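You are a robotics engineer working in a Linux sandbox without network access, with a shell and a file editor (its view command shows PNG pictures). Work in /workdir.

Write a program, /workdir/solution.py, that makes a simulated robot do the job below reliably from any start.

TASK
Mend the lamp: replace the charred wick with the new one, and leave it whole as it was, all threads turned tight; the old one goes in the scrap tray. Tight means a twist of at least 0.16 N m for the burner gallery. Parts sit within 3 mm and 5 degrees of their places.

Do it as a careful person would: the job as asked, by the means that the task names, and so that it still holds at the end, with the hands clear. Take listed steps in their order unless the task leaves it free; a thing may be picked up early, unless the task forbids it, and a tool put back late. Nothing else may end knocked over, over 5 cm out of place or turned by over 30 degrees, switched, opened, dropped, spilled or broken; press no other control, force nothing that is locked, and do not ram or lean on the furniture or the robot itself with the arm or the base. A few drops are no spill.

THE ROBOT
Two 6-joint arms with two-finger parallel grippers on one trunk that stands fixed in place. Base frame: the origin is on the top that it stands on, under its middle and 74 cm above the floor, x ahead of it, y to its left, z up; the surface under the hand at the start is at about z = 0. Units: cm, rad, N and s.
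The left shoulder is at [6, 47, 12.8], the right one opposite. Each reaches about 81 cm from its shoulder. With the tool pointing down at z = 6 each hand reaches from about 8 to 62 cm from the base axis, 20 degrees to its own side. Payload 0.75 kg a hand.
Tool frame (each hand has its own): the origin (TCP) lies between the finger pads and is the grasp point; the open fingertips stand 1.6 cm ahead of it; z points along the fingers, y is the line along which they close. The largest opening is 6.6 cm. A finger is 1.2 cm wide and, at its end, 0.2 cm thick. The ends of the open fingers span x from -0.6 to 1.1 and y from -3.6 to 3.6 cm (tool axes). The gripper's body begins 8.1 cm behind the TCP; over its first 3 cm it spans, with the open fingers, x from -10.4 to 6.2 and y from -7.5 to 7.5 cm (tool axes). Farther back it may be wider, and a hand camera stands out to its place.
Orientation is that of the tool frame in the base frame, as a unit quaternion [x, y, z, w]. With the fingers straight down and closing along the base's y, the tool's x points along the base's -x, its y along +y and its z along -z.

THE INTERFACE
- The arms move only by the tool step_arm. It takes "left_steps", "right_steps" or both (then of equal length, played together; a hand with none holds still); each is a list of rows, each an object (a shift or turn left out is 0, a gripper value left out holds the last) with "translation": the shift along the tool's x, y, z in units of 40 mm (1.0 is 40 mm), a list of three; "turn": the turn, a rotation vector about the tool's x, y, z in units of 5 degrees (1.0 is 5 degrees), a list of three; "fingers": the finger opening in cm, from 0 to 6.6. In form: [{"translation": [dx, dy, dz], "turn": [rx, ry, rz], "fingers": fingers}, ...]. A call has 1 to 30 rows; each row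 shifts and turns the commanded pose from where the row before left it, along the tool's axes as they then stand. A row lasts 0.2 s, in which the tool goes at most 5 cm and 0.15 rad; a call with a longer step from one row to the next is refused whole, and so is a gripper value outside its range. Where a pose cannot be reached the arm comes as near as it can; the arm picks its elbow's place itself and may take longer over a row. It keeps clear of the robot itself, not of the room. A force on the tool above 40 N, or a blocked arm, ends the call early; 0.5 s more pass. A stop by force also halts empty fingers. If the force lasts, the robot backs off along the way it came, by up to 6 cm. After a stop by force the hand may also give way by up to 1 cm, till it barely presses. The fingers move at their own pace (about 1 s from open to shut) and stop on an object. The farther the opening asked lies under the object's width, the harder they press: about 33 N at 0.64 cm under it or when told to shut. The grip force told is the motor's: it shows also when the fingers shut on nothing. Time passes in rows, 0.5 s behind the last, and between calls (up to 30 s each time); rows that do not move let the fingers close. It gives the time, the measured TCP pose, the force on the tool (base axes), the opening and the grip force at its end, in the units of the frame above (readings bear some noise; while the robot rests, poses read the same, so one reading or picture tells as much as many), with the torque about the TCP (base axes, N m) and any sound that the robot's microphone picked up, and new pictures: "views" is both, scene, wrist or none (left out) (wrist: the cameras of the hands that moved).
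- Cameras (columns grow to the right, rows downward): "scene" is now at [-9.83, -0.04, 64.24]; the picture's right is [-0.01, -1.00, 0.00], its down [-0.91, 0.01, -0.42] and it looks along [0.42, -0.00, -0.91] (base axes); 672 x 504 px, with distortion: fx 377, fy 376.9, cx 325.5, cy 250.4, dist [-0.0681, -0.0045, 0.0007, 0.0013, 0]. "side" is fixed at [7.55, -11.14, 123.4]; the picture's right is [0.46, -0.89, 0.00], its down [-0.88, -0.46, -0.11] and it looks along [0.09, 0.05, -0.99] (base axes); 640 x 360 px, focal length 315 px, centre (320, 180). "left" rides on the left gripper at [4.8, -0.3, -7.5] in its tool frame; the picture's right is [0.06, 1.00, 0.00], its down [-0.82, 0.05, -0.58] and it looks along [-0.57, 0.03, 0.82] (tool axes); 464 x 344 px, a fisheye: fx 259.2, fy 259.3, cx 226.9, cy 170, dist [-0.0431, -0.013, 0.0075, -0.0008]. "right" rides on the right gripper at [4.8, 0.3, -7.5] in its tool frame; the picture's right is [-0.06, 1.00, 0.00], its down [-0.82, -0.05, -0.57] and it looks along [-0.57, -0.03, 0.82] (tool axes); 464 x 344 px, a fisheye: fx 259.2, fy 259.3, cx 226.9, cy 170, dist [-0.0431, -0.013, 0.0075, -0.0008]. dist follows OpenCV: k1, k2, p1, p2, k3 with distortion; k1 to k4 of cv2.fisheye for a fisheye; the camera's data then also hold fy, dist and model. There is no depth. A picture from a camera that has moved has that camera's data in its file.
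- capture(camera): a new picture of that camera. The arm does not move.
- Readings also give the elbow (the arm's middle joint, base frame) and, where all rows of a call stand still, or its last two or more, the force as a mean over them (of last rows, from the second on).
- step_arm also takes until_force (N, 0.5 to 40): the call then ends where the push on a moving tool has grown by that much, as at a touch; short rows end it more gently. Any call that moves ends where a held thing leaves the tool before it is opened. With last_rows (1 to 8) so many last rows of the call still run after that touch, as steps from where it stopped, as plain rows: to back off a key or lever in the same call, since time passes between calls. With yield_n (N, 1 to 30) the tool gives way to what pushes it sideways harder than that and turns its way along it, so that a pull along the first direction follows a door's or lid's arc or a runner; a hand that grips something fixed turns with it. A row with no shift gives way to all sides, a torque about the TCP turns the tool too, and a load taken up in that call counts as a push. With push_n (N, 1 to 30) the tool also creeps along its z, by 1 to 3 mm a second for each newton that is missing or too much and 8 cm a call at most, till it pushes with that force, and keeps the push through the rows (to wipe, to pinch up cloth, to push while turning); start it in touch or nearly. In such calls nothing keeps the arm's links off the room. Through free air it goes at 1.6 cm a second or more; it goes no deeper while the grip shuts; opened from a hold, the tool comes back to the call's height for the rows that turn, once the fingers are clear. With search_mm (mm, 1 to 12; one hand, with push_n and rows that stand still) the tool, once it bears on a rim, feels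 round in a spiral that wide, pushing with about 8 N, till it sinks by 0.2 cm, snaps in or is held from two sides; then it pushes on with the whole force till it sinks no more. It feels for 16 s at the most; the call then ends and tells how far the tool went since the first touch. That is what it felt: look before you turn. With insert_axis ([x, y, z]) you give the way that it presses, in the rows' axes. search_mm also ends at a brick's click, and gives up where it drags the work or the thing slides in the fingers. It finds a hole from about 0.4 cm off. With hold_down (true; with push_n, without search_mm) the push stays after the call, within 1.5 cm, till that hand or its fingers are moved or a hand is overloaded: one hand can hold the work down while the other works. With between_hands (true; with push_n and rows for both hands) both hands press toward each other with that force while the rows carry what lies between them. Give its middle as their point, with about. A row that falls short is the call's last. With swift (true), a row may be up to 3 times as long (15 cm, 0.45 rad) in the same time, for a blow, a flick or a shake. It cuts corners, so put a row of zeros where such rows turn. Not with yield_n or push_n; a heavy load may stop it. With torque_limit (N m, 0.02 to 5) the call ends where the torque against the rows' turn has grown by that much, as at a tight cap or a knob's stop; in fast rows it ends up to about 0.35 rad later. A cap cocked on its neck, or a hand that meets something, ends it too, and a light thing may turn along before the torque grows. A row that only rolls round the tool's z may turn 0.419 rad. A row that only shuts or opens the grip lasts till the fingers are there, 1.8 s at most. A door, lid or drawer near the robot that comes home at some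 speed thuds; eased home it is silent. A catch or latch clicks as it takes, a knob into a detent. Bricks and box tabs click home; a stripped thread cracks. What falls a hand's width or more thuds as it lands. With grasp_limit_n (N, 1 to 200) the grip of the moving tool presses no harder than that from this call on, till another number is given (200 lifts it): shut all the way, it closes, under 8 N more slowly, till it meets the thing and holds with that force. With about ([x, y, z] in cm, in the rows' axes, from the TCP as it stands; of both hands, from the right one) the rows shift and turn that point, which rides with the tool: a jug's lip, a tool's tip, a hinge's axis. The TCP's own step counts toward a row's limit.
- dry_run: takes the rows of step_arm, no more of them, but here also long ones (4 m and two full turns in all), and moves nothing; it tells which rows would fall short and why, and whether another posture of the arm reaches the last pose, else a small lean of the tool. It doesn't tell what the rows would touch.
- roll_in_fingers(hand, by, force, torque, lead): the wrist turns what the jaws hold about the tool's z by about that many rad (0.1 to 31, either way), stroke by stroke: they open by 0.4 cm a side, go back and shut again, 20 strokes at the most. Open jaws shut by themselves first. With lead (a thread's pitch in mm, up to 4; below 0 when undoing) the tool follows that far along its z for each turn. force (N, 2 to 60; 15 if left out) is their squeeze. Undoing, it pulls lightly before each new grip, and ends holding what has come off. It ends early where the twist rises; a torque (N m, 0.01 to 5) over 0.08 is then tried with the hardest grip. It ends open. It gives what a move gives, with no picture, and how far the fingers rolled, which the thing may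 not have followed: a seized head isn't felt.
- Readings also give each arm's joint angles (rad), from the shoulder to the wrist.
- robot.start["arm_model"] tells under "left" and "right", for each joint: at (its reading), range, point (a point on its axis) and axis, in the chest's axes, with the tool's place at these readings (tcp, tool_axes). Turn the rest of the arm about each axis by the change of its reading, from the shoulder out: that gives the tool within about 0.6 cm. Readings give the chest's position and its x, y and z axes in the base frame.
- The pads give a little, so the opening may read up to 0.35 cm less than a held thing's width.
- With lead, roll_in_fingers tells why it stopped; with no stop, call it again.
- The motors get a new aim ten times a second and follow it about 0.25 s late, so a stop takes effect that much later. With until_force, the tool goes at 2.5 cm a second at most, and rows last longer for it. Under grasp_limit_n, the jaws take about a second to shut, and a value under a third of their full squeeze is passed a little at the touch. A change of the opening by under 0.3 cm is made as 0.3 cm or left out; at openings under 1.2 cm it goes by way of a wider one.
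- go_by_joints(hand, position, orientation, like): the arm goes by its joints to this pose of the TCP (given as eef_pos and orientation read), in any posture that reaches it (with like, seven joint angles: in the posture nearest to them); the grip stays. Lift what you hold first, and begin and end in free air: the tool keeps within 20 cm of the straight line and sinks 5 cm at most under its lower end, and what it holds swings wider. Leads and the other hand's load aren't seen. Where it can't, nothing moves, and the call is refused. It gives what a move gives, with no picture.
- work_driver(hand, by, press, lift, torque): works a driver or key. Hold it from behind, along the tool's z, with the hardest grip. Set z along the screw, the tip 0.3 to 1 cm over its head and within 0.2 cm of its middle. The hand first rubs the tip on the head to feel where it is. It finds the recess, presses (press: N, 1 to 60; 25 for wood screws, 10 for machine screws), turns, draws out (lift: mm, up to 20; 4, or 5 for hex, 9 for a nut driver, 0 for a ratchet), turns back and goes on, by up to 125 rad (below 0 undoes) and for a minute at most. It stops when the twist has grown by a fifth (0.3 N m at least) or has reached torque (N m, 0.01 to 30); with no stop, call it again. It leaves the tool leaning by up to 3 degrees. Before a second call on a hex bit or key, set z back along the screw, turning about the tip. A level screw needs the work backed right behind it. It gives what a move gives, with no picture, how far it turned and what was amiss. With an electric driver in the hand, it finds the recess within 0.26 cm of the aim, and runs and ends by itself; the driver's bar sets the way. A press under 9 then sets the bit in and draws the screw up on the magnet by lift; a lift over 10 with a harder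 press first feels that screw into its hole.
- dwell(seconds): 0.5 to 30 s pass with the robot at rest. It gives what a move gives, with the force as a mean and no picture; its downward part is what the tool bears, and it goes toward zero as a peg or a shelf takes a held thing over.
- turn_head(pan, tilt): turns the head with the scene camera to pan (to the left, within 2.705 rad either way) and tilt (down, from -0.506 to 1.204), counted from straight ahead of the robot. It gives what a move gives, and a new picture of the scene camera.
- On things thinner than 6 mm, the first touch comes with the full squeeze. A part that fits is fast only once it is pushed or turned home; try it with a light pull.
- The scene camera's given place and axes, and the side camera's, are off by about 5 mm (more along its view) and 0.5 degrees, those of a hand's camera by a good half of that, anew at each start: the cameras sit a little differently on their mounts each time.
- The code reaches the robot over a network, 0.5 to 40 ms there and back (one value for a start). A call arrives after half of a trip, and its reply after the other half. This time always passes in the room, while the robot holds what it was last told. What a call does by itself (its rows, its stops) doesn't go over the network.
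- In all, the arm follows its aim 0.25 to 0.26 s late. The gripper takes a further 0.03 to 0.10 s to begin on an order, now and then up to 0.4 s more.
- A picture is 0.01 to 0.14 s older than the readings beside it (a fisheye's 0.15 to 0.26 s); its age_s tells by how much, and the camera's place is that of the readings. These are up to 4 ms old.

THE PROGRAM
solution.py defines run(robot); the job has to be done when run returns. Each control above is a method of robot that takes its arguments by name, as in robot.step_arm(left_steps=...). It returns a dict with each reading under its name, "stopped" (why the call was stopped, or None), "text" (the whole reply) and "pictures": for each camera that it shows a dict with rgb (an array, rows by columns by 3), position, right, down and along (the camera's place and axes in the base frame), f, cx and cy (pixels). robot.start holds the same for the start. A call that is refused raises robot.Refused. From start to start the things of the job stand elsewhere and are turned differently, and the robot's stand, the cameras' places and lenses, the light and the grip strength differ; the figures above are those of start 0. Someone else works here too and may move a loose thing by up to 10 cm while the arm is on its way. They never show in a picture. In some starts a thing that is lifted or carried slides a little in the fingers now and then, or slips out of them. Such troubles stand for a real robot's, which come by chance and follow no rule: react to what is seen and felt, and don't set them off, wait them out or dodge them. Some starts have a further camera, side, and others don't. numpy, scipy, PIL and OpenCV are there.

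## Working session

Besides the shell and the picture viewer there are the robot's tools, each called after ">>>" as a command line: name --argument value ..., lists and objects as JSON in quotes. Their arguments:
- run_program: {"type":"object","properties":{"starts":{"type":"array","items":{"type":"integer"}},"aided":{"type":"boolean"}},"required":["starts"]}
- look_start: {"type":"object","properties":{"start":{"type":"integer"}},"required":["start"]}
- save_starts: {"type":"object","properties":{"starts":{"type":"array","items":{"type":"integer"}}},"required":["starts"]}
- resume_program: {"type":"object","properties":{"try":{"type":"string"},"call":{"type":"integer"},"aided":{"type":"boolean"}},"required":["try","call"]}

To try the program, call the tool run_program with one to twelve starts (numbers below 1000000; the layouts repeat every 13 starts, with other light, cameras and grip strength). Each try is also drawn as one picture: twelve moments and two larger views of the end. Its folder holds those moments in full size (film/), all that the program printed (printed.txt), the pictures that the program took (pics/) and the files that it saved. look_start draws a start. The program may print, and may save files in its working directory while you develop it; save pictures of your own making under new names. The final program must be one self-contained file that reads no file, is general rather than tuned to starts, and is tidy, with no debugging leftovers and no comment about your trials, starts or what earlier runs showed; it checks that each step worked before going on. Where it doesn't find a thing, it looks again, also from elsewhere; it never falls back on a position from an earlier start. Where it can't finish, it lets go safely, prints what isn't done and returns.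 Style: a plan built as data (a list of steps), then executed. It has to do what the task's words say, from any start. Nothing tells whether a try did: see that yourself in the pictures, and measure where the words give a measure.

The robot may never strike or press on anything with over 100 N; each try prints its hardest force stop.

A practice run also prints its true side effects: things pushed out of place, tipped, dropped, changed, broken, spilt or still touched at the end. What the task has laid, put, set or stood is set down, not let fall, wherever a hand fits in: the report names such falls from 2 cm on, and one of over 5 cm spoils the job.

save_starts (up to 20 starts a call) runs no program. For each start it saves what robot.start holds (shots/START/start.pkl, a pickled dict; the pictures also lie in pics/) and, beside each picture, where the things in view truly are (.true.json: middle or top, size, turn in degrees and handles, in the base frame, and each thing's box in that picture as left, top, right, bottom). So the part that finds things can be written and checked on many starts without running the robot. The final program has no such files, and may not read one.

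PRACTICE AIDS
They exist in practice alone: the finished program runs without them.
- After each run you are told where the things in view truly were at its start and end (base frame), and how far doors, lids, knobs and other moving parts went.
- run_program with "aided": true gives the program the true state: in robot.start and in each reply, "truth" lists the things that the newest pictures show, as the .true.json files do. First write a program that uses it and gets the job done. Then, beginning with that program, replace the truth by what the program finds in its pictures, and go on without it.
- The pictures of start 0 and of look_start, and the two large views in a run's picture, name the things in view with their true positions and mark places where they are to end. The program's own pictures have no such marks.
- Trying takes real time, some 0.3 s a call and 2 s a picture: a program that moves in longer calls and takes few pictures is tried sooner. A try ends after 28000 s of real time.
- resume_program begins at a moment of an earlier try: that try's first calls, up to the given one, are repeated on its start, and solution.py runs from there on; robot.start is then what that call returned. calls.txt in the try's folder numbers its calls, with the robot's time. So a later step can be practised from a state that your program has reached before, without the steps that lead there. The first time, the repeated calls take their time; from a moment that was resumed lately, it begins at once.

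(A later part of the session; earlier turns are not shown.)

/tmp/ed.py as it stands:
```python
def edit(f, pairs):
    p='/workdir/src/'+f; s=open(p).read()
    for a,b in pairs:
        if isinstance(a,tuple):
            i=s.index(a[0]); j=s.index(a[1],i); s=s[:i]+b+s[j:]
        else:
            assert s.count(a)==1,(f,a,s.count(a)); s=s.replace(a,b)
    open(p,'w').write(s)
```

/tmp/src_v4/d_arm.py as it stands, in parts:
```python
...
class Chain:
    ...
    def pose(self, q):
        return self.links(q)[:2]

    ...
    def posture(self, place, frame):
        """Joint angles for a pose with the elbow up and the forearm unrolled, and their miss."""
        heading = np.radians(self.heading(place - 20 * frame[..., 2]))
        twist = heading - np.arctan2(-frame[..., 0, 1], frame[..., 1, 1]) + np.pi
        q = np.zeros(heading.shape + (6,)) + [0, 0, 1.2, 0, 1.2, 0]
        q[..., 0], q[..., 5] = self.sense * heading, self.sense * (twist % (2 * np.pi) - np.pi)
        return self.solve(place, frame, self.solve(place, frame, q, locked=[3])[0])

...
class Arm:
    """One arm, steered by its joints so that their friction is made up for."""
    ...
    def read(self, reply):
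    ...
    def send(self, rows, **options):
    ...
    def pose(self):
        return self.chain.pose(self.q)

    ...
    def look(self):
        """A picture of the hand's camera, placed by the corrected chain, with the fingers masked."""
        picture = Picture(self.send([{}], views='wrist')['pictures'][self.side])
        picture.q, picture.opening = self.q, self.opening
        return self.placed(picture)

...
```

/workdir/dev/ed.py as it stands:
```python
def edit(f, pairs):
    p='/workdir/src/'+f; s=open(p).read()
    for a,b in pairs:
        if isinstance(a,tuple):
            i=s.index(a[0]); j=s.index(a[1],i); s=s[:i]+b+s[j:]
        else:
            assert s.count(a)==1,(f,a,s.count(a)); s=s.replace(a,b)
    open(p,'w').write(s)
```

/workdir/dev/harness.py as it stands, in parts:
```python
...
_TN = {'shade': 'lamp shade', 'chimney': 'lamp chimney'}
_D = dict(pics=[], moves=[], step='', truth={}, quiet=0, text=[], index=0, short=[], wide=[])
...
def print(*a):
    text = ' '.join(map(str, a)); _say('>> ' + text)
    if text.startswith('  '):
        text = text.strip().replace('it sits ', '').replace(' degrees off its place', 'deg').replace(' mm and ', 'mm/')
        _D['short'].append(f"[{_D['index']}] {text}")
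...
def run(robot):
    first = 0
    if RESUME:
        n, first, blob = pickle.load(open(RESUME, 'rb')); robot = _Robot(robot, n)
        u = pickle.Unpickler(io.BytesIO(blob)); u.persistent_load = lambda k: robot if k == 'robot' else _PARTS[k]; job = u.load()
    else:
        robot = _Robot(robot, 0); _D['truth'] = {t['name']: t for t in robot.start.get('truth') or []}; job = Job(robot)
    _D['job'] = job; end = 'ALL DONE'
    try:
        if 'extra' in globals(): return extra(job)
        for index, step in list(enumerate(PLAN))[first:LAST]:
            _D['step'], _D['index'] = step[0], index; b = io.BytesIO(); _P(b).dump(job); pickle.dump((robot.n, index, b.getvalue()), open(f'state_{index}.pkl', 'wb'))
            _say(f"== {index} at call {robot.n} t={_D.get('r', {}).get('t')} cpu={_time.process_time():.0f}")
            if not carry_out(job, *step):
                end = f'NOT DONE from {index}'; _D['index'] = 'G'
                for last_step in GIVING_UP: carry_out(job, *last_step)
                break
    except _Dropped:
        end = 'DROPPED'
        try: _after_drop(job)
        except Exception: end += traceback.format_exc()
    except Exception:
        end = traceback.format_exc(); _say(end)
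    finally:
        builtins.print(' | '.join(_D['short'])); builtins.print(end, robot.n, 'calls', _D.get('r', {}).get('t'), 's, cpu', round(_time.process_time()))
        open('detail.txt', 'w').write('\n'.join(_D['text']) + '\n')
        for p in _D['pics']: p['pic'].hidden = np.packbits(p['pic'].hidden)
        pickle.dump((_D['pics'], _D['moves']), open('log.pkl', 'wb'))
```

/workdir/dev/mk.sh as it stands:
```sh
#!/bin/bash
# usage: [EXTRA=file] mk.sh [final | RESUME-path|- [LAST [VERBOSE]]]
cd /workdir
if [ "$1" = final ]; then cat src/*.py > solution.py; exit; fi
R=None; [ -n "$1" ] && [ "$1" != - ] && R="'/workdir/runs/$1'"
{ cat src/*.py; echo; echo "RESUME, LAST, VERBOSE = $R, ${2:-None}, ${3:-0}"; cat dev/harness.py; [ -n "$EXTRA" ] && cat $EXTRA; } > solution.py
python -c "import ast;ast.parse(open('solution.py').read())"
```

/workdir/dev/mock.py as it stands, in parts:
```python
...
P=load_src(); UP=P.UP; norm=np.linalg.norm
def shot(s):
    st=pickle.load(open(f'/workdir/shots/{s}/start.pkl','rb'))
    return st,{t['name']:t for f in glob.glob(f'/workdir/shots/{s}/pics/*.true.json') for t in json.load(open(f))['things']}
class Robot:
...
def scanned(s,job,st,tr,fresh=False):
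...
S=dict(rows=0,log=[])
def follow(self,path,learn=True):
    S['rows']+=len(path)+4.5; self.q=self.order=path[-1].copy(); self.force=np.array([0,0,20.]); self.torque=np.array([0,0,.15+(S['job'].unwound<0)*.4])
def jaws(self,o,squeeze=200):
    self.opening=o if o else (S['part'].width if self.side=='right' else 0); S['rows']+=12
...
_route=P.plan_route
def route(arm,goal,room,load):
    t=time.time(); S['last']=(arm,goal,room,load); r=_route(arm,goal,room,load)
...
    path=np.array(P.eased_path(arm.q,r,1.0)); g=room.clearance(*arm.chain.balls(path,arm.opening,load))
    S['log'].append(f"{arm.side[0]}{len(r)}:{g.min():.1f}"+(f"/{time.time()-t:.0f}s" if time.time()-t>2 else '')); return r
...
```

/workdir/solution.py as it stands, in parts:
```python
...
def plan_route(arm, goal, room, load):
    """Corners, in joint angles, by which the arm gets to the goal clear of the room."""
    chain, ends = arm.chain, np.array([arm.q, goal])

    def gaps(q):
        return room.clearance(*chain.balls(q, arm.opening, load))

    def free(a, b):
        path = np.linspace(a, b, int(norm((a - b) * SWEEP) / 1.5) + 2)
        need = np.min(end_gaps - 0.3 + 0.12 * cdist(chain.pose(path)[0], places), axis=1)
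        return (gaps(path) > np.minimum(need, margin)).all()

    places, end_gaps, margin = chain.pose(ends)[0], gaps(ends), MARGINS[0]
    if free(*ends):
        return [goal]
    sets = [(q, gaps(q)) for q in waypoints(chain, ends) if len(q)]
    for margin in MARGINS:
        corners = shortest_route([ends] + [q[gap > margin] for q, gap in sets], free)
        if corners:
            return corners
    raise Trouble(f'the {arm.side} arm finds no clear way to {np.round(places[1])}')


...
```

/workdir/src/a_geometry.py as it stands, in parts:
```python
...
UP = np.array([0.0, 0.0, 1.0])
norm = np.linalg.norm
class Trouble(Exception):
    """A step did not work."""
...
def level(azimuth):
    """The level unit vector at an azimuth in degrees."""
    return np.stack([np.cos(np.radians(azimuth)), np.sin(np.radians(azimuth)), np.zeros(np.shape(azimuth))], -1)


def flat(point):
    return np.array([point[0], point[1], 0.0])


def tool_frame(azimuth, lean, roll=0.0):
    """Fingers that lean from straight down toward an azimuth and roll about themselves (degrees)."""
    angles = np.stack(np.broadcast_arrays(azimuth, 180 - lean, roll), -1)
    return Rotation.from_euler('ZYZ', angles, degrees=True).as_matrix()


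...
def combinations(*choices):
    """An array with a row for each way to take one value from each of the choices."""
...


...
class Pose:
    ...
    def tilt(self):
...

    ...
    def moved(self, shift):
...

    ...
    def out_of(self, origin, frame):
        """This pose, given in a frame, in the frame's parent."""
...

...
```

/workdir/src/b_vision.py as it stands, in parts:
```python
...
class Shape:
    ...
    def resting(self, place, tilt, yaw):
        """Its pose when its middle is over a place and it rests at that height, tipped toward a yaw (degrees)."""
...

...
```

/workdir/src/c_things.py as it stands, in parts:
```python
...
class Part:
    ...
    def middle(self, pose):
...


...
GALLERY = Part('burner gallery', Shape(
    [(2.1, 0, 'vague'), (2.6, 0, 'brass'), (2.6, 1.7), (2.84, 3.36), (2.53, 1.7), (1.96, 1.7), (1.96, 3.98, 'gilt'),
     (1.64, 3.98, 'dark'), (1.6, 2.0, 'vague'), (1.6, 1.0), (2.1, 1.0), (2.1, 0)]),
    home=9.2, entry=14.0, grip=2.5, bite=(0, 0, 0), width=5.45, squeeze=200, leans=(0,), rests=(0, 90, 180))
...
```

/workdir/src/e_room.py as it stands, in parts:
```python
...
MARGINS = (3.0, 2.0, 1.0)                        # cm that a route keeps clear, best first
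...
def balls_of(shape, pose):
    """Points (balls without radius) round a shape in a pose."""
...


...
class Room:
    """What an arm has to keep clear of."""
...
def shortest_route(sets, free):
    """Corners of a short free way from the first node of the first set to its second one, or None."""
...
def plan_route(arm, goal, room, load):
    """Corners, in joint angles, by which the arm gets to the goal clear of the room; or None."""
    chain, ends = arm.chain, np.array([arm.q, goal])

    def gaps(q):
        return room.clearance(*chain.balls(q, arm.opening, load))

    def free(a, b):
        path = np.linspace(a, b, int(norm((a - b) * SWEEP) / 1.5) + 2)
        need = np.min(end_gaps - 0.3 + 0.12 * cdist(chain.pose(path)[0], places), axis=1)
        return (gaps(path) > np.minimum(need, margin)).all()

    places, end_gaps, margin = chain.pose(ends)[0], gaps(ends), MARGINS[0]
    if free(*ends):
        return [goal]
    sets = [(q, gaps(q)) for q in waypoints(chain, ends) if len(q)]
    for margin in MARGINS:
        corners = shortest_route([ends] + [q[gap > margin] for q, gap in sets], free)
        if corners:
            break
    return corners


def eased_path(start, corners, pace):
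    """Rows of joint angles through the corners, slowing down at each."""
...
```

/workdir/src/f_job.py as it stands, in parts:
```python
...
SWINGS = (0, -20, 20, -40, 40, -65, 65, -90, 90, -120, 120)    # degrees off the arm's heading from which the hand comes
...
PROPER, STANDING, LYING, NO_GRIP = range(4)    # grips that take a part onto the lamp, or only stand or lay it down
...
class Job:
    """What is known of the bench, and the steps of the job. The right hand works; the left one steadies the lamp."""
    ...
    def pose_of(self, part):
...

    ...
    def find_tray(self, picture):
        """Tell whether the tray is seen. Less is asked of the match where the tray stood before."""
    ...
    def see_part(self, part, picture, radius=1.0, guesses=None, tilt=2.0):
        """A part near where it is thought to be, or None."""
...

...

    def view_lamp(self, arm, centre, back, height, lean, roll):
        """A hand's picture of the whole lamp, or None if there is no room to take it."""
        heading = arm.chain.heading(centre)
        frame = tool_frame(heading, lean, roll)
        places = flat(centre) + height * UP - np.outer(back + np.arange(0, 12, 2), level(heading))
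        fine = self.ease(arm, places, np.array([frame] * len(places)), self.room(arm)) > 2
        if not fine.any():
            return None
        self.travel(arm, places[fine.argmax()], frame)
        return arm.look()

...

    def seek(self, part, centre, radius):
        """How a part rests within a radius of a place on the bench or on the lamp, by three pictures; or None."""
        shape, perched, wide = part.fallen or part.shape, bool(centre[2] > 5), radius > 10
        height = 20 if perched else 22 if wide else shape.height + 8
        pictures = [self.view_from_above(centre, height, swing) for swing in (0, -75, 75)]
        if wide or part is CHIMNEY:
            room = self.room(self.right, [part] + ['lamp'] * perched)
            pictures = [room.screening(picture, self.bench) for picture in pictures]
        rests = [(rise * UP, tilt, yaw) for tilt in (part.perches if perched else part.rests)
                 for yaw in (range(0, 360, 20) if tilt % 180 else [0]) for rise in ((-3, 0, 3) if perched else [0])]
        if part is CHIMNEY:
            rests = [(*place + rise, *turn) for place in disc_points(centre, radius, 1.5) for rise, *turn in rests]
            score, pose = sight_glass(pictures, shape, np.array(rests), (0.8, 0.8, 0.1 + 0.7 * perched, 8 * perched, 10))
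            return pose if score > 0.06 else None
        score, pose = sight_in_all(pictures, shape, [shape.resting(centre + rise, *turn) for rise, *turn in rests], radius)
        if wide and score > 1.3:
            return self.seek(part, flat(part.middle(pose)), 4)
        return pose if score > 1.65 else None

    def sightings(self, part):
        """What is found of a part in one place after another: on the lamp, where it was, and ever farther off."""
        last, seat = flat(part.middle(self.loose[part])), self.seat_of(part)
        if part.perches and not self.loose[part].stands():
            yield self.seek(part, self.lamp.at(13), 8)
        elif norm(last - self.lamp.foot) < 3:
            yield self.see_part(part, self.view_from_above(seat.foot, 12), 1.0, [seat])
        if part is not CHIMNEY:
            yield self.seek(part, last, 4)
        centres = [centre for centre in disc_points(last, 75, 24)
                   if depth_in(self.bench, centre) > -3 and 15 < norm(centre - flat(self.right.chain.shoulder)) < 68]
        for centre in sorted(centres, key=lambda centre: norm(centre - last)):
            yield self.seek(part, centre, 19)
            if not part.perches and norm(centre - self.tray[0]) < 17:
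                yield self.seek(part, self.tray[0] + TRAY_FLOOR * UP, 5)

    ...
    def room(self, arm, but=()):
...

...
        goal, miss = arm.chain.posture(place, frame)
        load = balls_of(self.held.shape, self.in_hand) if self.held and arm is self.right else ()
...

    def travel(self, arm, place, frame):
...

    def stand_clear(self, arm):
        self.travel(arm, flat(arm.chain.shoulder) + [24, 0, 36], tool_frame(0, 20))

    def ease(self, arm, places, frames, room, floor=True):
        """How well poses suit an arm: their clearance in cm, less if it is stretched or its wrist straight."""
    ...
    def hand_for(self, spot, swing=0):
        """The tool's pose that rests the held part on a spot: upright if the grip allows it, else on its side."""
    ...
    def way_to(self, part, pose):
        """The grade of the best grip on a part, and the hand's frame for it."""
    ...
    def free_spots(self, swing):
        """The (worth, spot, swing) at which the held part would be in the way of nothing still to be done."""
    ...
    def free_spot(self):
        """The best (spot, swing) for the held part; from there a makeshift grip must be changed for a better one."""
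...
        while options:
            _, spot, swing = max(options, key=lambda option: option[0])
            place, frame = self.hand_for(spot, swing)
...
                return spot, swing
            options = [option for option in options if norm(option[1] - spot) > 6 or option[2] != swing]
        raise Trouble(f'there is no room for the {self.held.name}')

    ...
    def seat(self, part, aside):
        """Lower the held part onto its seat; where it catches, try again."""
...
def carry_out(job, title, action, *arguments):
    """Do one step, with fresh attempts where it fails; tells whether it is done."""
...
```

```bash
cd /workdir/dev; python - <<'EOF'
from ed import edit
edit('e_room.py',[('''by which the arm gets to the goal clear of the room."""''','''by which the arm gets to the goal clear of the room; or None."""'''),
('''    for margin in MARGINS:
        corners = shortest_route([ends] + [q[gap > margin] for q, gap in sets], free)
        if corners:
            return corners
    raise Trouble(f'the {arm.side} arm finds no clear way to {np.round(places[1])}')
''','''    for margin in MARGINS:
        corners = shortest_route([ends] + [q[gap > margin] for q, gap in sets], free)
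        if corners:
            break
    return corners
''')])
edit('f_job.py',[(('''    def travel(''','''    def stand_clear('''),'''    def route_to(self, arm, place, frame):
        goal, miss = arm.chain.posture(place, frame)
        load = balls_of(self.held.shape, self.in_hand) if self.held and arm is self.right else ()
        return plan_route(arm, goal, self.room(arm), load) if miss < 0.3 else None

    def travel(self, arm, place, frame):
        corners = self.route_to(arm, place, frame)
        if corners is None:
            raise Trouble(f'the {arm.side} arm finds no clear way to {np.round(place)}')
        arm.follow(eased_path(arm.q, corners, 2.5))

'''),
(('''        options = [option for swing in (SWINGS''','''            options = [option for option in options if'''),'''        swings = range(-135, 136, 45) if self.grade != PROPER else [0]
        options = [option for swing in swings for option in self.free_spots(swing)]
        while options:
            _, spot, swing = max(options, key=lambda option: option[0])
            place, frame = self.hand_for(spot, swing)
            better = self.grade == PROPER or self.way_to(self.held, self.in_hand.out_of(place, frame))[0] < self.grade
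            if better and self.route_to(self.right, place + 3.5 * UP, frame):
                return spot, swing
''')])
s=open('mock.py').read()
s=s.replace("r=_route(arm,goal,room,load)\n","r=_route(arm,goal,room,load)\n    if r is None or S.get('quiet'): return r\n")
open('mock.py','w').write(s)
EOF
(timeout 560 python mc.py f 3 0 0 1 2 3 4 5 6 > /tmp/m1.txt 2>&1 &); timeout 560 python mc.py f 3 1 7 8 9 10 11 12 > /tmp/m2.txt 2>&1; sleep 10; cat /tmp/m1.txt /tmp/m2.txt | grep -v " ok " | cut -c1-220; cat /tmp/m1.txt /tmp/m2.txt | grep -c " ok "; grep " ok " /tmp/m1.txt | head -30 | cut -c1-200
```

```text
0 flame spreader [27. -6.] 59 -9 FAIL the hand cannot get at the flame spreader l2:2.5 way(none) 1s
0 flame spreader [ 8. -4.] 180 -69 FAIL the hand cannot get at the flame spreader l2:2.5 way(none) 1s
1 burner gallery [ 23. -17.] 180 -50 FAIL the hand cannot get at the burner gallery l3:2.5 way(none) 1s
1 burner gallery [27. -9.] 90 45 FAIL the hand cannot get at the burner gallery l3:2.5 way(none) 1s
1 chimney [29. -6.] 96 71 FAIL the hand cannot get at the chimney l1:20.4 way(none) 0s
1 chimney [28.  0.] 96 1 FAIL the hand cannot get at the chimney l1:20.4 way(none) 0s
2 new wick [ 22. -21.] 180 -178 FAIL the hand cannot get at the new wick l3:2.5 way(none) 1s
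2 new wick [ 27. -15.] 180 -106 FAIL the hand cannot get at the new wick l3:2.5 way(none) 1s
3 new wick [ 9. -5.] 180 -86 FAIL there is no room for the new wick l2:2.4 way(g2,l50,s-6) r1:3.0 5s
3 new wick [10. -5.] 97 -237 FAIL the hand cannot get at the new wick l2:2.4 way(none) 1s
4 new wick [3. 7.] 180 3 FAIL the hand cannot get at the new wick l2:2.1 way(none) 1s
4 burner gallery [34.  8.] 180 -182 FAIL the hand cannot get at the burner gallery l3:2.5 way(none) 1s
4 burner gallery [32.  8.] 180 64 FAIL the hand cannot get at the burner gallery l3:2.5 way(none) 1s
7 new wick [ 3. -8.] 97 -158 FAIL the hand cannot get at the new wick l2:2.4 way(none) 0s
8 new wick [6. 8.] 97 -198 FAIL the hand cannot get at the new wick l2:2.4 way(none) 1s
8 burner gallery [29.  1.] 90 39 FAIL the hand cannot get at the burner gallery l2:2.4 way(none) 1s
8 burner gallery [ 28. -15.] 180 -141 FAIL the hand cannot get at the burner gallery l2:2.4 way(none) 1s
8 burner gallery [ 13. -11.] 180 -259 FAIL the hand cannot get at the burner gallery l2:2.4 way(none) 1s
8 flame spreader [12. -7.] 59 26 FAIL the hand cannot get at the flame spreader l2:2.4 way(none) 1s
9 new wick [ 9. -4.] 97 -8 FAIL the hand cannot get at the new wick l3:2.5 way(none) 1s
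9 new wick [ 9. -4.] 180 -64 FAIL the hand cannot get at the new wick l3:2.5 way(none) 1s
9 new wick [ 8. -2.] 97 36 FAIL the hand cannot get at the new wick l3:2.5 way(none) 1s
9 burner gallery [ 22. -15.] 180 -141 FAIL the hand cannot get at the burner gallery l3:2.5 way(none) 1s
9 chimney [ 22. -12.] 96 -95 FAIL the hand cannot get at the chimney l1:20.4 way(none) 0s
9 chimney [32. -9.] 96 -123 FAIL the hand cannot get at the chimney l1:20.4 way(none) 0s
10 new wick [ 3. -7.] 97 -155 FAIL the hand cannot get at the new wick l2:2.5 way(none) 1s
10 flame spreader [ 26. -22.] 90 59 FAIL the hand cannot get at the flame spreader l2:2.5 way(none) 1s
10 chimney [ -1. -13.] 96 -121 FAIL the right arm cannot reach [ -8. -34.   5.] l1:20.4 way(g2,l-34,s59) r3:1.4 spot(-6,-28,s135) r1:1.6 4s
10 chimney [  7. -15.] 96 -103 FAIL the right arm finds no clear way to [ -8. -39.   7.] l1:20.4 way(g2,l-14,s76) r2:1.8 spot(-6,-29,s-45) r2:0.5 l1:20.4 way(g1,l-52,s145) 5s
11 new wick [  8. -10.] 97 57 FAIL the hand cannot get at the new wick l3:2.2 way(none) 1s
11 new wick [  9. -20.] 97 16 FAIL the hand cannot get at the new wick l3:2.2 way(none) 1s
11 chimney [28. -7.] 96 40 FAIL the hand cannot get at the chimney l1:20.4 way(none) 0s
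91
0 new wick [  6. -12.] 97 -87 ok l2:2.5 way(g2,l13,s-88) r1:1.7 spot(-4,-20,s0) r1:1.0 l1:20.4 way(g1,l-40,s0) r1:1.7 spot(-4,-18,s-135) r2:2.5 way(g0,l10,s0) r2:3.7 r2:1.6 8s
0 new wick [24. -8.] 180 -53 ok l2:2.5 way(g2,l50,s55) r1:1.9 spot(-4,-18,s90)/5s r3:1.3 l1:20.4 way(g1,l40,s87) r5:3.1 spot(-4,-18,s45) r2:2.7 way(g0,l10,s0) r1:3.0 r2:1.6 11s
0 new wick [  8. -11.] 97 -249 ok l2:2.5 way(g1,l47,s-69) r1:1.8 spot(-4,-18,s45) r2:0.8 way(g0,l10,s0) r1:3.0 r2:1.6 5s
0 burner gallery [ 4. -8.] 180 -82 ok l2:2.5 way(g2,l50,s-23) r4:1.5 spot(-4,-30,s45) r4:0.6 l1:20.4 way(g1,l40,s41) r3:1.2 spot(-4,-30,s0) r2:2.5 way(g0,l0,s0) r1:2.2 r2:1.8 8s
0 burner gallery [  2. -26.] 180 39 ok l2:2.5 way(g2,l50,s-101) r2:1.2 spot(-4,-30,s45) r1:0.7 l1:20.4 way(g1,l40,s41) r3:1.2 spot(-4,-30,s0) r2:2.5 way(g0,l0,s0) r1:2.2 r2:1.8 8s
0 burner gallery [  1. -19.] 180 -139 ok l2:2.5 way(g2,l50,s-99) r3:1.3 spot(-4,-30,s45) r1:0.9 l1:20.4 way(g1,l40,s41) r3:1.2 spot(-4,-30,s0) r2:2.5 way(g0,l0,s0) r1:2.2 r2:1.8 8s
0 flame spreader [ 28. -21.] 59 -96 ok l2:2.5 way(g1,l8,s93) r2:1.4 spot(-4,-30,s0)/5s r2:1.6 way(g0,l15,s0) r1:3.1 r2:1.6 6s
0 chimney [  4. -12.] 96 97 ok l1:20.4 way(g1,l-46,s98) r3:1.6 spot(36,11,s0)/5s r4:1.7 way(g0,l36,s0) r2:2.3 r2:2.2 8s
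0 chimney [ 10. -13.] 96 -97 ok l1:20.4 way(g2,l14,s-96) r2:0.9 spot(23,-36,s-135) r2:0.9 l1:20.4 way(g1,l40,s34) r3:1.4 spot(22,-36,s45)/5s r2:1.3 way(g0,l20,s0) r2:2.2 r2:2.1 11s
0 chimney [ 28. -21.] 96 -144 ok l1:20.4 way(g2,l14,s-144) r3:1.9 spot(23,-36,s-135) r1:1.5 l1:20.4 way(g1,l40,s34) r3:1.4 spot(22,-36,s45)/5s r2:1.3 way(g0,l20,s0) r2:2.2 r2:2.1 10s
1 new wick [ -3. -12.] 97 -181 ok l3:2.5 way(g1,l47,s-2) r1:3.1 spot(-4,-25,s0)/5s r2:2.2 way(g0,l10,s0) r1:3.7 r2:1.6 7s
1 new wick [  7. -12.] 97 -98 ok l3:2.5 way(g2,l33,s-99) r2:1.9 spot(-4,-20,s45)/4s r2:1.4 l1:20.4 way(g1,l-40,s48) r3:3.1 spot(-4,-18,s-45)/5s r1:2.5 way(g0,l10,s0) r3:3.1 r3:1.6 11s
1 new wick [ 10. -13.] 180 -94 ok l3:2.5 way(g2,l50,s-44) r3:3.0 spot(-4,-20,s45)/5s r2:1.3 l1:20.4 way(g1,l40,s43) r4:3.2 spot(-4,-25,s0)/5s r2:2.7 way(g0,l10,s0) r1:3.7 r2:1.6 12s
1 burner gallery [30. -4.] 90 -75 ok l3:2.5 way(g2,l0,s-75) r2:0.4 spot(-3,-26,s0)/5s r3:0.2 l1:20.4 way(g1,l-40,s0) r1:1.4 spot(-4,-20,s-45)/5s r3:2.6 way(g0,l0,s0) r3:2.1 r2:1.8 12s
1 flame spreader [ 13. -26.] 59 -19 ok l3:2.5 way(g1,l-8,s-26) r3:1.9 spot(-4,-18,s-45)/5s r2:-0.1 way(g0,l15,s0) r3:3.5 r3:1.6 7s
1 flame spreader [ 10. -14.] 180 -68 ok l3:2.5 way(g2,l50,s-33) r5:1.9 spot(-4,-20,s45)/5s r4:1.6 l1:20.4 way(g1,l40,s43) r4:3.5 spot(-4,-25,s0)/5s r2:2.7 way(g0,l15,s0) r1:3.7 r2:1.6 13s
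1 flame spreader [ 16. -19.] 90 -153 ok l3:2.5 way(g1,l40,s27) r3:1.9 spot(-4,-25,s0)/5s r2:1.0 way(g0,l15,s0) r1:3.7 r2:1.6 7s
1 chimney [21.  5.] 96 -129 ok l1:20.4 way(g2,l-14,s50) r2:1.9 spot(0,-26,s90)/15s r5:1.0/3s l1:20.4 way(g1,l40,s73) r4:1.6 spot(-3,-29,s0)/4s r2:2.6 way(g0,l20,s0) r2:2.2 r2:2.1 23s
2 new wick [ 10. -14.] 180 -115 ok l3:2.5 way(g2,l50,s-62) r2:3.0 spot(-3,-19,s45)/4s r2:1.1 l1:20.4 way(g1,l40,s43) r4:3.2 spot(-4,-26,s0)/5s r3:2.7 way(g0,l10,s0) r1:3.9 r2:1.6 11s
2 burner gallery [ 23. -25.] 90 -137 ok l3:2.5 way(g1,l40,s43) r2:1.6 spot(-3,-27,s0)/4s r5:1.9 way(g0,l0,s0) r1:2.2 r2:1.8 6s
2 burner gallery [ 34. -26.] 180 31 ok l3:2.5 way(g2,l50,s23) r3:1.4 spot(-3,-19,s45)/5s r4:1.5 l1:20.4 way(g1,l40,s42) r3:1.2 spot(-3,-27,s0)/5s r3:2.5 way(g0,l0,s0) r1:2.2 r2:1.8 12s
2 burner gallery [ 23. -28.] 90 96 ok l3:2.5 way(g2,l20,s96) r3:1.4 spot(28,-41,s0)/4s r2:1.5 l1:20.4 way(g1,l40,s-180) r2:1.3 spot(-3,-27,s0)/5s r4:2.6 way(g0,l0,s0) r1:2.2 r2:1.8 12s
2 flame spreader [ 33. -29.] 59 -68 ok l3:2.5 way(g1,l21,s116) r3:1.9 spot(-3,-24,s0)/5s r4:1.6 way(g0,l15,s0) r1:3.1 r2:1.6 7s
2 flame spreader [ 28. -40.] 59 8 ok l3:2.5 way(g1,l-9,s6) r3:1.9 spot(35,-38,s-45)/6s r2:1.6 way(g0,l15,s0) r3:3.1 r2:1.6 8s
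2 flame spreader [ 24. -23.] 59 63 ok l3:2.5 way(g2,l31,s63) r3:1.9 spot(-3,-26,s0)/6s r2:1.1 l1:20.4 way(g1,l-40,s0) r1:3.0 spot(35,-38,s-45)/6s r5:2.6 way(g0,l15,s0) r3:3.1 r2:1.6 16s
2 chimney [ 26. -15.] 96 -205 ok l1:20.4 way(g2,l-14,s-23) r3:1.9 spot(31,-39,s45)/4s r2:0.5 l1:20.4 way(g1,l40,s36) r3:1.6 spot(34,-38,s45)/6s r2:2.5 way(g0,l20,s0) r2:2.3 r2:2.1 13s
2 chimney [ 29. -22.] 96 -124 ok l1:20.4 way(g1,l46,s55) r2:1.5 spot(34,-38,s45)/6s r4:1.7 way(g0,l20,s0) r2:2.3 r2:2.1 8s
2 chimney [ 28. -19.] 96 -133 ok l1:20.4 way(g1,l46,s47) r2:1.6 spot(34,-38,s45)/6s r4:-0.5 way(g0,l20,s0) r2:2.3 r2:2.1 7s
3 new wick [  5. -19.] 97 -132 ok spot(4,-27,s90)/5s r1:1.5 l1:20.4 way(g1,l40,s85) r3:3.0 spot(24,-32,s45)/5s r2:0.9 way(g0,l30,s-120) r2:2.1 r3:1.5 12s
3 burner gallery [ 21. -11.] 90 -170 ok l2:2.4 way(g1,l40,s10) r3:1.5 spot(-3,-19,s45)/5s r3:-0.4 way(g0,l0,s0) r2:2.1 r3:1.8 7s
```

```bash
cd /workdir; python - <<'EOF'
s=open('dev/harness.py').read()
s=s.replace("job = u.load()\n","job = u.load()\n        job.__dict__.setdefault('grade', 0); job.__dict__.setdefault('gripped', job.right.opening)\n")
open('dev/harness.py','w').write(s)
EOF
dev/mk.sh 044_start27/state_11.pkl 13 1; grep -n "^== 4" runs/037_start7/detail.txt; tail -5 solution.py | cut -c1-100
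```

```text
88:== 4 at call 85 t=193.5 cpu=22
    finally:
        builtins.print(' | '.join(_D['short'])); builtins.print(end, robot.n, 'calls', _D.get('r', {
        open('detail.txt', 'w').write('\n'.join(_D['text']) + '\n')
        for p in _D['pics']: p['pic'].hidden = np.packbits(p['pic'].hidden)
        pickle.dump((_D['pics'], _D['moves']), open('log.pkl', 'wb'))
```

>>> resume_program --try "044_start27" --call 402 --aided true

```text
start 27: the program ran to its end; ended at 1226 s after 289 calls; force stops 0; side effects: ol font is still touched; picture: runs/047_start27/film.png
truly, at the start (base frame, cm): lamp base middle [17.1, -6.9, 7.0], turned -99.0 degrees; new wick middle [-2.1, -18.0, 1.8], turned -76.0 degrees; lamp chimney middle [17.1, -6.9, 17.9], turned -99.0 degrees; lamp shade middle [17.1, -6.9, 17.3], turned -99.0 degrees; burner gallery middle [17.1, -6.9, 11.2], turned -99.0 degrees; flame spreader middle [17.1, -6.9, 13.9], turned -99.0 degrees; scrap top [21.6, -27.3, 0.4], turned -114.0 degrees; leaflet middle [45.0, -33.7, 13.3], turned -78.0 degrees; scrap tray middle [21.6, -27.3, 1.1], turned -114.0 degrees
truly, at the end (base frame, cm): lamp base middle [17.2, -6.8, 7.0], turned -99.0 degrees; new wick middle [17.3, -6.7, 12.2], turned -106.0 degrees; lamp chimney middle [45.0, -0.1, 6.8], turned -124.0 degrees; lamp shade middle [33.4, 6.0, 4.1], turned -111.0 degrees; burner gallery middle [17.2, -6.8, 11.2], turned -129.0 degrees; flame spreader middle [30.3, -40.0, 1.7], turned -159.0 degrees; charred wick middle [21.7, -27.3, 2.2], turned -126.0 degrees; scrap top [21.6, -27.3, 0.4], turned -114.0 degrees; scrap tray middle [21.6, -27.3, 1.1], turned -114.0 degrees; wooden holder middle [-4.5, 21.2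, 0.8], turned -98.0 degrees; leaflet middle [45.0, -33.8, 13.3], turned -78.0 degrees
[11] 0.6mm/0.5deg | [12] the twist is 0.62 N m; 0.3mm/0.4deg
ALL DONE 691 calls 1225.9 s, cpu 12
```

```bash
cd /workdir; grep -E "way|spot|jaws|feel|>>|gallery" runs/047_start27/detail.txt | cut -c1-190 | head -24; dev/mk.sh 037_start7/state_4.pkl 5 1
```

```text
>> put the burner gallery on
     way burner gallery at [32.28 -5.83 -0.19] axis [0. 0. 1.] grade 0 z [ 0.  0. -1.]
     sight2.0 #0 burner gallery: at [33.26 -5.85  1.74] moved [ 0.98 -0.02 -0.06] tilt [0.15 0.25] n=33 share=0.17 | err [-8.64  1.15 -0.26] true tilt 0
     sight12.0 #0 burner gallery: at [41.35 -7.63  1.81] moved [ 9.07 -1.8   0.01] tilt [1.11 2.85] n=38 share=0.93 | err [-0.55 -0.63 -0.19] true tilt 0
     way burner gallery at [41.36 -7.6  -0.18] axis [0. 0. 1.] grade 1 z [ 0.61 -0.11 -0.79]
     sight2.0 #1 burner gallery: at [41.69 -7.59  1.71] moved [ 0.33  0.01 -0.11] tilt [0.28 0.07] n=135 share=0.71 | err [-0.21 -0.59 -0.29] true tilt 0
     [415] right jaws (0, 200) -> 5.5 F [-0.53 -1.2  -0.05]
     way burner gallery at [ -2.73 -19.33   0.  ] axis [0. 0. 1.] grade 0 z [-0.  0. -1.]
     spot (array([ -2.73, -19.33,   0.  ]), -45)
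     [437] right feel (-2.0, 3.0) past 0.21 off [0.03 1.23 0.  ] mm F [ 0.49 -1.37  8.88] w 5.5
     [440] right jaws (6.6,) -> 6.6 F [-0.68  0.29 -0.34]
     way burner gallery at [ -2.72 -19.2   -0.21] axis [-0. -0.  1.] grade 0 z [-0.  0. -1.]
     sight2.0 #4 burner gallery: at [ -2.74 -19.22   1.86] moved [-0.01 -0.01  0.08] tilt [0.1  0.18] n=179 share=0.90 | err [-0.54 -0.02 -0.14] true tilt 0
     [450] right jaws (0, 200) -> 5.62 F [-0.85  4.41  2.3 ]
     sight0.8 #5 burner gallery: at [ -2.67 -19.26   4.39] moved [ 0.02  0.04 -0.03] tilt [-0.17  0.22] n=236 share=0.83 | err [-0.47  0.04 -0.11] true tilt 0
     sight0.8 #6 burner gallery: at [16.5  -6.67 17.89] moved [0.04 0.2  0.03] tilt [ 0.58 -0.72] n=213 share=0.86 | err [-0.3  -0.27 -0.11] true tilt 1
     sight0.8 #7 burner gallery: at [16.84 -7.1  17.5 ] moved [-0.  0. -0.] tilt [-0.03 -0.07] n=199 share=0.87 | err [-0.36 -0.2  -0.1 ] true tilt 0
     [491] right feel (-0.5, 1.5) past -0.00 off [-0.07  0.03  0.  ] mm F [ 0.49  2.28 12.21] w 5.5
     [494] right jaws (6.6,) -> 6.6 F [ 1.46  3.76 -0.99]
     sight1.0 #8 burner gallery: at [16.82 -7.02 11.64] moved [-0.01  0.04 -0.04] tilt [ 0.34 -0.32] n=128 share=0.90 | err [-0.38 -0.22 -0.16] true tilt 0
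>>   it sits 0.6 mm and 0.5 degrees off its place
>> screw the burner gallery tight
     [507] right jaws (0, 200) -> 5.55 F [ 1.35  6.   -0.1 ]
     [544] right jaws (6.6,) -> 6.6 F [ 0.32  1.51 -0.88]
```

>>> resume_program --try "037_start7" --call 85 --aided true

```text
start 7: the program ran to its end; ended at 221 s after 17 calls; force stops 0; side effects: ol chimney is still touched; picture: runs/048_start7/film.png
truly, at the start (base frame, cm): lamp base middle [16.2, -9.6, 7.0], turned -75.0 degrees; new wick middle [-3.7, -19.5, 1.8], turned -102.0 degrees; lamp chimney middle [16.2, -9.6, 17.9], turned -75.0 degrees; lamp shade middle [16.2, -9.6, 17.3], turned -75.0 degrees; burner gallery middle [16.2, -9.6, 11.2], turned -75.0 degrees; flame spreader middle [16.2, -9.6, 13.9], turned -75.0 degrees; scrap top [12.9, -30.7, 0.4], turned -102.0 degrees; leaflet middle [47.0, -36.1, 13.3], turned -81.0 degrees; scrap tray middle [12.9, -30.7, 1.1], turned -102.0 degrees
truly, at the end (base frame, cm): lamp base middle [16.2, -9.6, 7.0], turned -75.0 degrees; new wick middle [-3.7, -19.5, 1.8], turned -102.0 degrees; lamp chimney middle [16.1, -9.6, 23.7], turned -75.0 degrees; lamp shade middle [35.0, 6.4, 4.1], turned -88.0 degrees; burner gallery middle [16.2, -9.6, 11.2], turned -75.0 degrees; flame spreader middle [16.2, -9.6, 13.9], turned -75.0 degrees; charred wick middle [16.2, -9.6, 12.2], turned -75.0 degrees; scrap top [12.9, -30.7, 0.4], turned -102.0 degrees; scrap tray middle [12.9, -30.7, 1.1], turned -102.0 degrees; wooden holder middle [1.7, 15.9, 0.8], turned -58.0 degrees

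Traceback (most recent call last):
  File "solution.py", line 1887, in run
    if not carry_out(job, *step):
           ~~~~~~~~~^^^^^^^^^^^^
  File "solution.py", line 1753, in carry_out
    if tried(job, action, *arguments):
       ~~~~~^^^^^^^^^^^^^^^^^^^^^^^^^
  File "solution.py", line 1742, in tried
    action(job, *arguments)
    ~~~~~~^^^^^^^^^^^^^^^^^
  File "solution.py", line 1623, in put_aside
    self.scan(next(self.overviews()))
              ~~~~^^^^^^^^^^^^^^^^^^
  File "solution.py", line 1844, in _overviews_logged
    for pic in _overviews(self):
               ~~~~~~~~~~^^^^^^
  File "solution.py", line 1071, in overviews
    for camera in self.cameras:
                  ^^^^^^^^^^^^
AttributeError: 'Job' object has no attribute 'cameras'
 102 calls 221.3 s, cpu 2
```

```bash
cd /workdir; python - <<'EOF'
s=open('dev/harness.py').read()
s=s.replace("job.__dict__.setdefault('grade', 0);","job.__dict__.setdefault('cameras', ['scene']); job.__dict__.setdefault('pans', (-0.7, 0.4, -0.2)); job.__dict__.setdefault('grade', 0);")
open('dev/harness.py','w').write(s)
EOF
dev/mk.sh 037_start7/state_4.pkl 5 1
```

```text
(no output)
```

>>> resume_program --try "037_start7" --call 85 --aided true

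```text
start 7: the program ran to its end; ended at 258 s after 39 calls; force stops 0; side effects: none; picture: runs/049_start7/film.png
truly, at the start (base frame, cm): lamp base middle [16.2, -9.6, 7.0], turned -75.0 degrees; new wick middle [-3.7, -19.5, 1.8], turned -102.0 degrees; lamp chimney middle [16.2, -9.6, 17.9], turned -75.0 degrees; lamp shade middle [16.2, -9.6, 17.3], turned -75.0 degrees; burner gallery middle [16.2, -9.6, 11.2], turned -75.0 degrees; flame spreader middle [16.2, -9.6, 13.9], turned -75.0 degrees; scrap top [12.9, -30.7, 0.4], turned -102.0 degrees; leaflet middle [47.0, -36.1, 13.3], turned -81.0 degrees; scrap tray middle [12.9, -30.7, 1.1], turned -102.0 degrees
truly, at the end (base frame, cm): lamp base middle [16.2, -9.6, 7.0], turned -75.0 degrees; new wick middle [-3.7, -19.5, 1.8], turned -102.0 degrees; lamp chimney middle [29.7, -40.8, 6.8], turned -136.0 degrees; lamp shade middle [35.0, 6.4, 4.1], turned -88.0 degrees; burner gallery middle [16.2, -9.6, 11.2], turned -75.0 degrees; flame spreader middle [16.2, -9.6, 13.9], turned -75.0 degrees; charred wick middle [16.2, -9.6, 12.2], turned -75.0 degrees; scrap top [12.9, -30.7, 0.4], turned -102.0 degrees; leaflet middle [47.0, -36.1, 13.3], turned -81.0 degrees; scrap tray middle [12.9, -30.7, 1.1], turned -102.0 degrees

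ALL DONE 124 calls 258.1 s, cpu 6
```

```bash
cd /workdir; cat > dev/x3.py <<'EOF'
_travel = Job.travel
def _travel_dropping(self, arm, place, frame):
    if 'rng' not in _D:
        st = self.robot.start; _D['rng'] = rng = np.random.default_rng(int(abs(st['right_eef_pos'][0]) * 1000 + abs(st['left_eef_pos'][1]) * 77) + SALT)
        _D['todo'] = set(rng.choice(STEPS, COUNT, replace=False).tolist())
    if arm is self.right and self.held and _D['index'] in _D['todo'] and norm(flat(place - arm.pose()[0])) > 10:
        _D['todo'].discard(_D['index']); part = self.held
        path = eased_path(arm.q, self.route_to(arm, place, frame), 2.5); places = arm.chain.pose(np.array(path))[0]
        far = norm(places - arm.pose()[0], axis=1); ok = far > min(_D['rng'].uniform(5, 20), far.max() * .9)
        if part is GALLERY: ok &= norm((places - self.lamp.foot)[:, :2], axis=1) > 12
        if ok.any():
            arm.follow(path[:max(1, int(np.argmax(ok)))]); print(f'  INJECT {part.name} at {self.pose_of(part).foot.round()}')
            arm.send([{'fingers': 6.6}]); arm.send([{}] * 3); arm.jaws(0); raise Trouble('dropped')
    _travel(self, arm, place, frame)
Job.travel = _travel_dropping
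_search = Job.search_for
def _search_logged(self, part):
    n = len(_D['pics'])
    try: _search(self, part)
    finally:
        name = _TN.get(part.name, part.name); t = next((p['truth'][name] for p in _D['pics'][n:][::-1] if name in p['truth']), None); pose = self.pose_of(part)
        print(f"  search {len(_D['pics']) - n} pics: {part.middle(pose).round(1)} t{pose.tilt():.0f} true {t and (t['centre'], t['tilt'])}")
Job.search_for = _search_logged
SALT, COUNT, STEPS = 0, 2, [3, 4, 6, 8, 9, 10, 11, 13, 15, 16]
EOF
EXTRA=dev/x3.py dev/mk.sh - None 1; cd dev; cat > /tmp/mt3.py <<'EOF'
import sys; sys.path.insert(0,'/workdir/dev')
from mock import *
P._TN={}; P._D=dict(pics=[],index=0)
P.Arm.send=lambda *a,**k:None
P.Job.view_from_above=lambda s,*a,f=P.Job.view_from_above:f(s,*a)
P.Room.screening=lambda s,p,b:p
calls=[]
def sia(pics,shape,G,R): calls.append((len(G),R)); return (3. if len(calls)%4==0 else 0.),G[-1].moved(np.array([0,0,0.]))
def sg(pics,shape,rests,spread): calls.append(rests.shape); r=rests[len(rests)//3]; return (1. if len(calls)%3==0 else 0.),shape.resting(r[:3],*r[3:])
P.sight_in_all=sia; P.sight_glass=sg
exec(open('/workdir/dev/x3.py').read(),P.__dict__); P.print=print; P.COUNT=10
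j0=P.Arm.jaws
def jw(self,o,squeeze=None):
    j0(self,o)
    if o==0 and squeeze is None: self.opening=0
P.Arm.jaws=jw
for s in (2,):
    st,tr=shot(s); job=P.Job(Robot(st)); scanned(s,job,st,tr); S['job']=job
    for i,step in list(enumerate(P.PLAN))[3:]:
        P._D['index']=i; P.carry_out(job,*step)
print(calls)
EOF
timeout 550 python /tmp/mt3.py 2>&1 | tail -70 | cut -c1-200
```

```text
  search 0 pics: [ 31.1 -40.3   2. ] t180 true None
  search 0 pics: [ 14.  -28.    2.4] t180 true None
  the hand cannot get at the burner gallery
put the charred wick in the scrap tray
  INJECT charred wick at [ 17. -18.  18.]
  dropped
  search 0 pics: [ 16.5 -18.4   1.9] t90 true None
  the charred wick is not found
  search 0 pics: [ 16.5 -18.4   1.9] t90 true None
  the charred wick is not found
  search 0 pics: [ 14.  -28.    2.2] t180 true None
fit the new wick
  INJECT new wick at [ 6. -8. 16.]
  dropped
  search 0 pics: [ 14.  -28.    2.2] t180 true None
  the hand cannot get at the new wick
  search 0 pics: [ 14.  -28.    2.2] t180 true None
  the right arm finds no clear way to [13. 10. 22.]
  search 0 pics: [ 14.  -28.    1.8] t180 true None
  the hand cannot get at the new wick
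put the burner gallery on
  search 0 pics: [ 14.  -28.    2.4] t180 true None
  the right arm finds no clear way to [13. 10. 22.]
  search 0 pics: [ 14. -28.   2.] t180 true None
  the hand cannot get at the burner gallery
  search 0 pics: [ 14. -28.   2.] t180 true None
  the right arm finds no clear way to [13. 10. 22.]
  search 0 pics: [ 14. -28.   2.] t180 true None
  the hand cannot get at the burner gallery
screw the burner gallery tight
  the twist is 0.40 N m; it sits 219.8 mm and 180.0 degrees off its place
  the gallery has stuck before its seat
  the twist is 0.35 N m; it sits 219.8 mm and 180.0 degrees off its place
  the gallery has stuck before its seat
  the twist is 0.35 N m; it sits 219.8 mm and 180.0 degrees off its place
  the gallery has stuck before its seat
  the twist is 0.35 N m; it sits 219.8 mm and 180.0 degrees off its place
  the gallery has stuck before its seat
press the flame spreader in
  search 0 pics: [ -3.2 -29.2   1.8] t90 true None
  the right arm finds no clear way to [19.  9. 22.]
  search 0 pics: [ -3.2 -29.2   1.6] t180 true None
  INJECT flame spreader at [ 12. -24.  10.]
  dropped
  search 0 pics: [ 11.2 -22.6   1.8] t90 true None
  the flame spreader is not found
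  search 0 pics: [ 11.2 -22.6   1.6] t180 true None
  the hand cannot get at the flame spreader
let go of the lamp's foot
put the chimney on
  INJECT chimney at [ 34. -16.   7.]
  dropped
  search 0 pics: [ 29.6 -30.    2.8] t96 true None
  search 0 pics: [ 27.7 -76.2   2.8] t96 true None
  it sits 0.0 mm and 0.0 degrees off its place
put the shade on
  INJECT shade at [38. -6. 13.]
  dropped
  search 0 pics: [37.9 -5.6  7.5] t90 true None
  the right arm finds no clear way to [-8.  9. 22.]
  search 0 pics: [18.  -8.4 24.5] t60 true None
  the right arm cannot reach [21. -9. 37.]
  the right arm cannot reach [21. -9. 37.]
  it sits 0.0 mm and 0.0 degrees off its place
see that the charred wick is still in the tray
  search 0 pics: [ 14.  -28.    2.2] t180 true None
  the right arm finds no clear way to [13. 10. 22.]
  search 0 pics: [ 14.  -28.    1.8] t180 true None
stand clear
[(165, 8), (1, 4), (1, 19), (1, 19), (1, 4), (165, 8), (1, 4), (1, 19), (1, 4), (1, 19), (165, 8), (1, 4), (29103, 5), (9595, 5), (9595, 5), (38, 4), (38, 4), (38, 19), (38, 19), (38, 19), (38, 4), (3
```

```bash
cd /workdir/dev; python - <<'EOF'
from ed import edit
edit('f_job.py',[(('''    def view_lamp(''','''    def seek('''),'''    def view_from(self, arm, places, frames):
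        """A hand's picture from the first of the poses that it can get to, or None."""
        for place, frame in zip(places, frames):
            if self.route_to(arm, place, frame):
                self.travel(arm, place, frame)
                return arm.look()
        return None

    def view_lamp(self, arm, centre, back, height, lean, roll):
        """A hand's picture of the whole lamp, or None."""
        heading = arm.chain.heading(centre)
        places = flat(centre) + height * UP - np.outer(back + np.arange(0, 12, 2), level(heading))
        frames = tool_frame(np.full(len(places), heading), lean, roll)
        fine = self.ease(arm, places, frames, self.room(arm)) > 2
        return self.view_from(arm, places[fine], frames[fine])

    def view_from_above(self, centre, height, swing=0):
        """The right hand's picture of a place, if it can be from a swing (degrees) off the arm's heading; or None."""
        arm, (asides, rises) = self.right, combinations(range(-100, 101, 25), range(0, 13, 4)).T
        azimuths, heights = arm.chain.heading(centre) + swing + asides, height + rises[:, None]
        places, frames = centre + heights * UP - (0.55 * heights - 2) * level(azimuths), tool_frame(azimuths, 10)
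        merits = self.ease(arm, places, frames, self.room(arm))
        best = np.argsort(0.01 * np.abs(asides) + 0.1 * rises - merits)[:4]
        return self.view_from(arm, places[best[merits[best] > -1]], frames[best[merits[best] > -1]])

    def view_tray(self):
        """Find the scrap tray from close by."""
        for height in (15, 22, 15):
            before = self.tray[0]
            picture = self.view_from_above(before, height)
            if picture and self.find_tray(picture) and norm(self.tray[0] - before) < 3:
                return picture
        raise Trouble('the scrap tray is not seen where it stood')

'''),
('''        pictures = [self.view_from_above(centre, height, swing) for swing in (0, -75, 75)]
''','''        pictures = list(filter(None, [self.view_from_above(centre, height, swing) for swing in (0, -75, 75)]))
        if len(pictures) < 2:
            return None
'''),
('''            yield self.see_part(part, self.view_from_above(seat.foot, 12), 1.0, [seat])
''','''            picture = self.view_from_above(seat.foot, 12)
            yield picture and self.see_part(part, picture, 1.0, [seat])
''')])
EOF
timeout 550 python /tmp/mt3.py 2>&1 | grep -cE "no clear way"; timeout 300 python mock.py q 0 1 2 3 4 5 6 7 8 9 10 11 12 2>&1 | grep -v START; cd ..; EXTRA=dev/x3.py dev/mk.sh - None 1
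```

```text
0
   ok 972 s
   ok 961 s
   ok 959 s
   ok 981 s
   ok 997 s
   ok 980 s
   ok 973 s
   ok 965 s
   ok 1001 s
   ok 987 s
   ok 972 s
   ok 957 s
   ok 977 s
```

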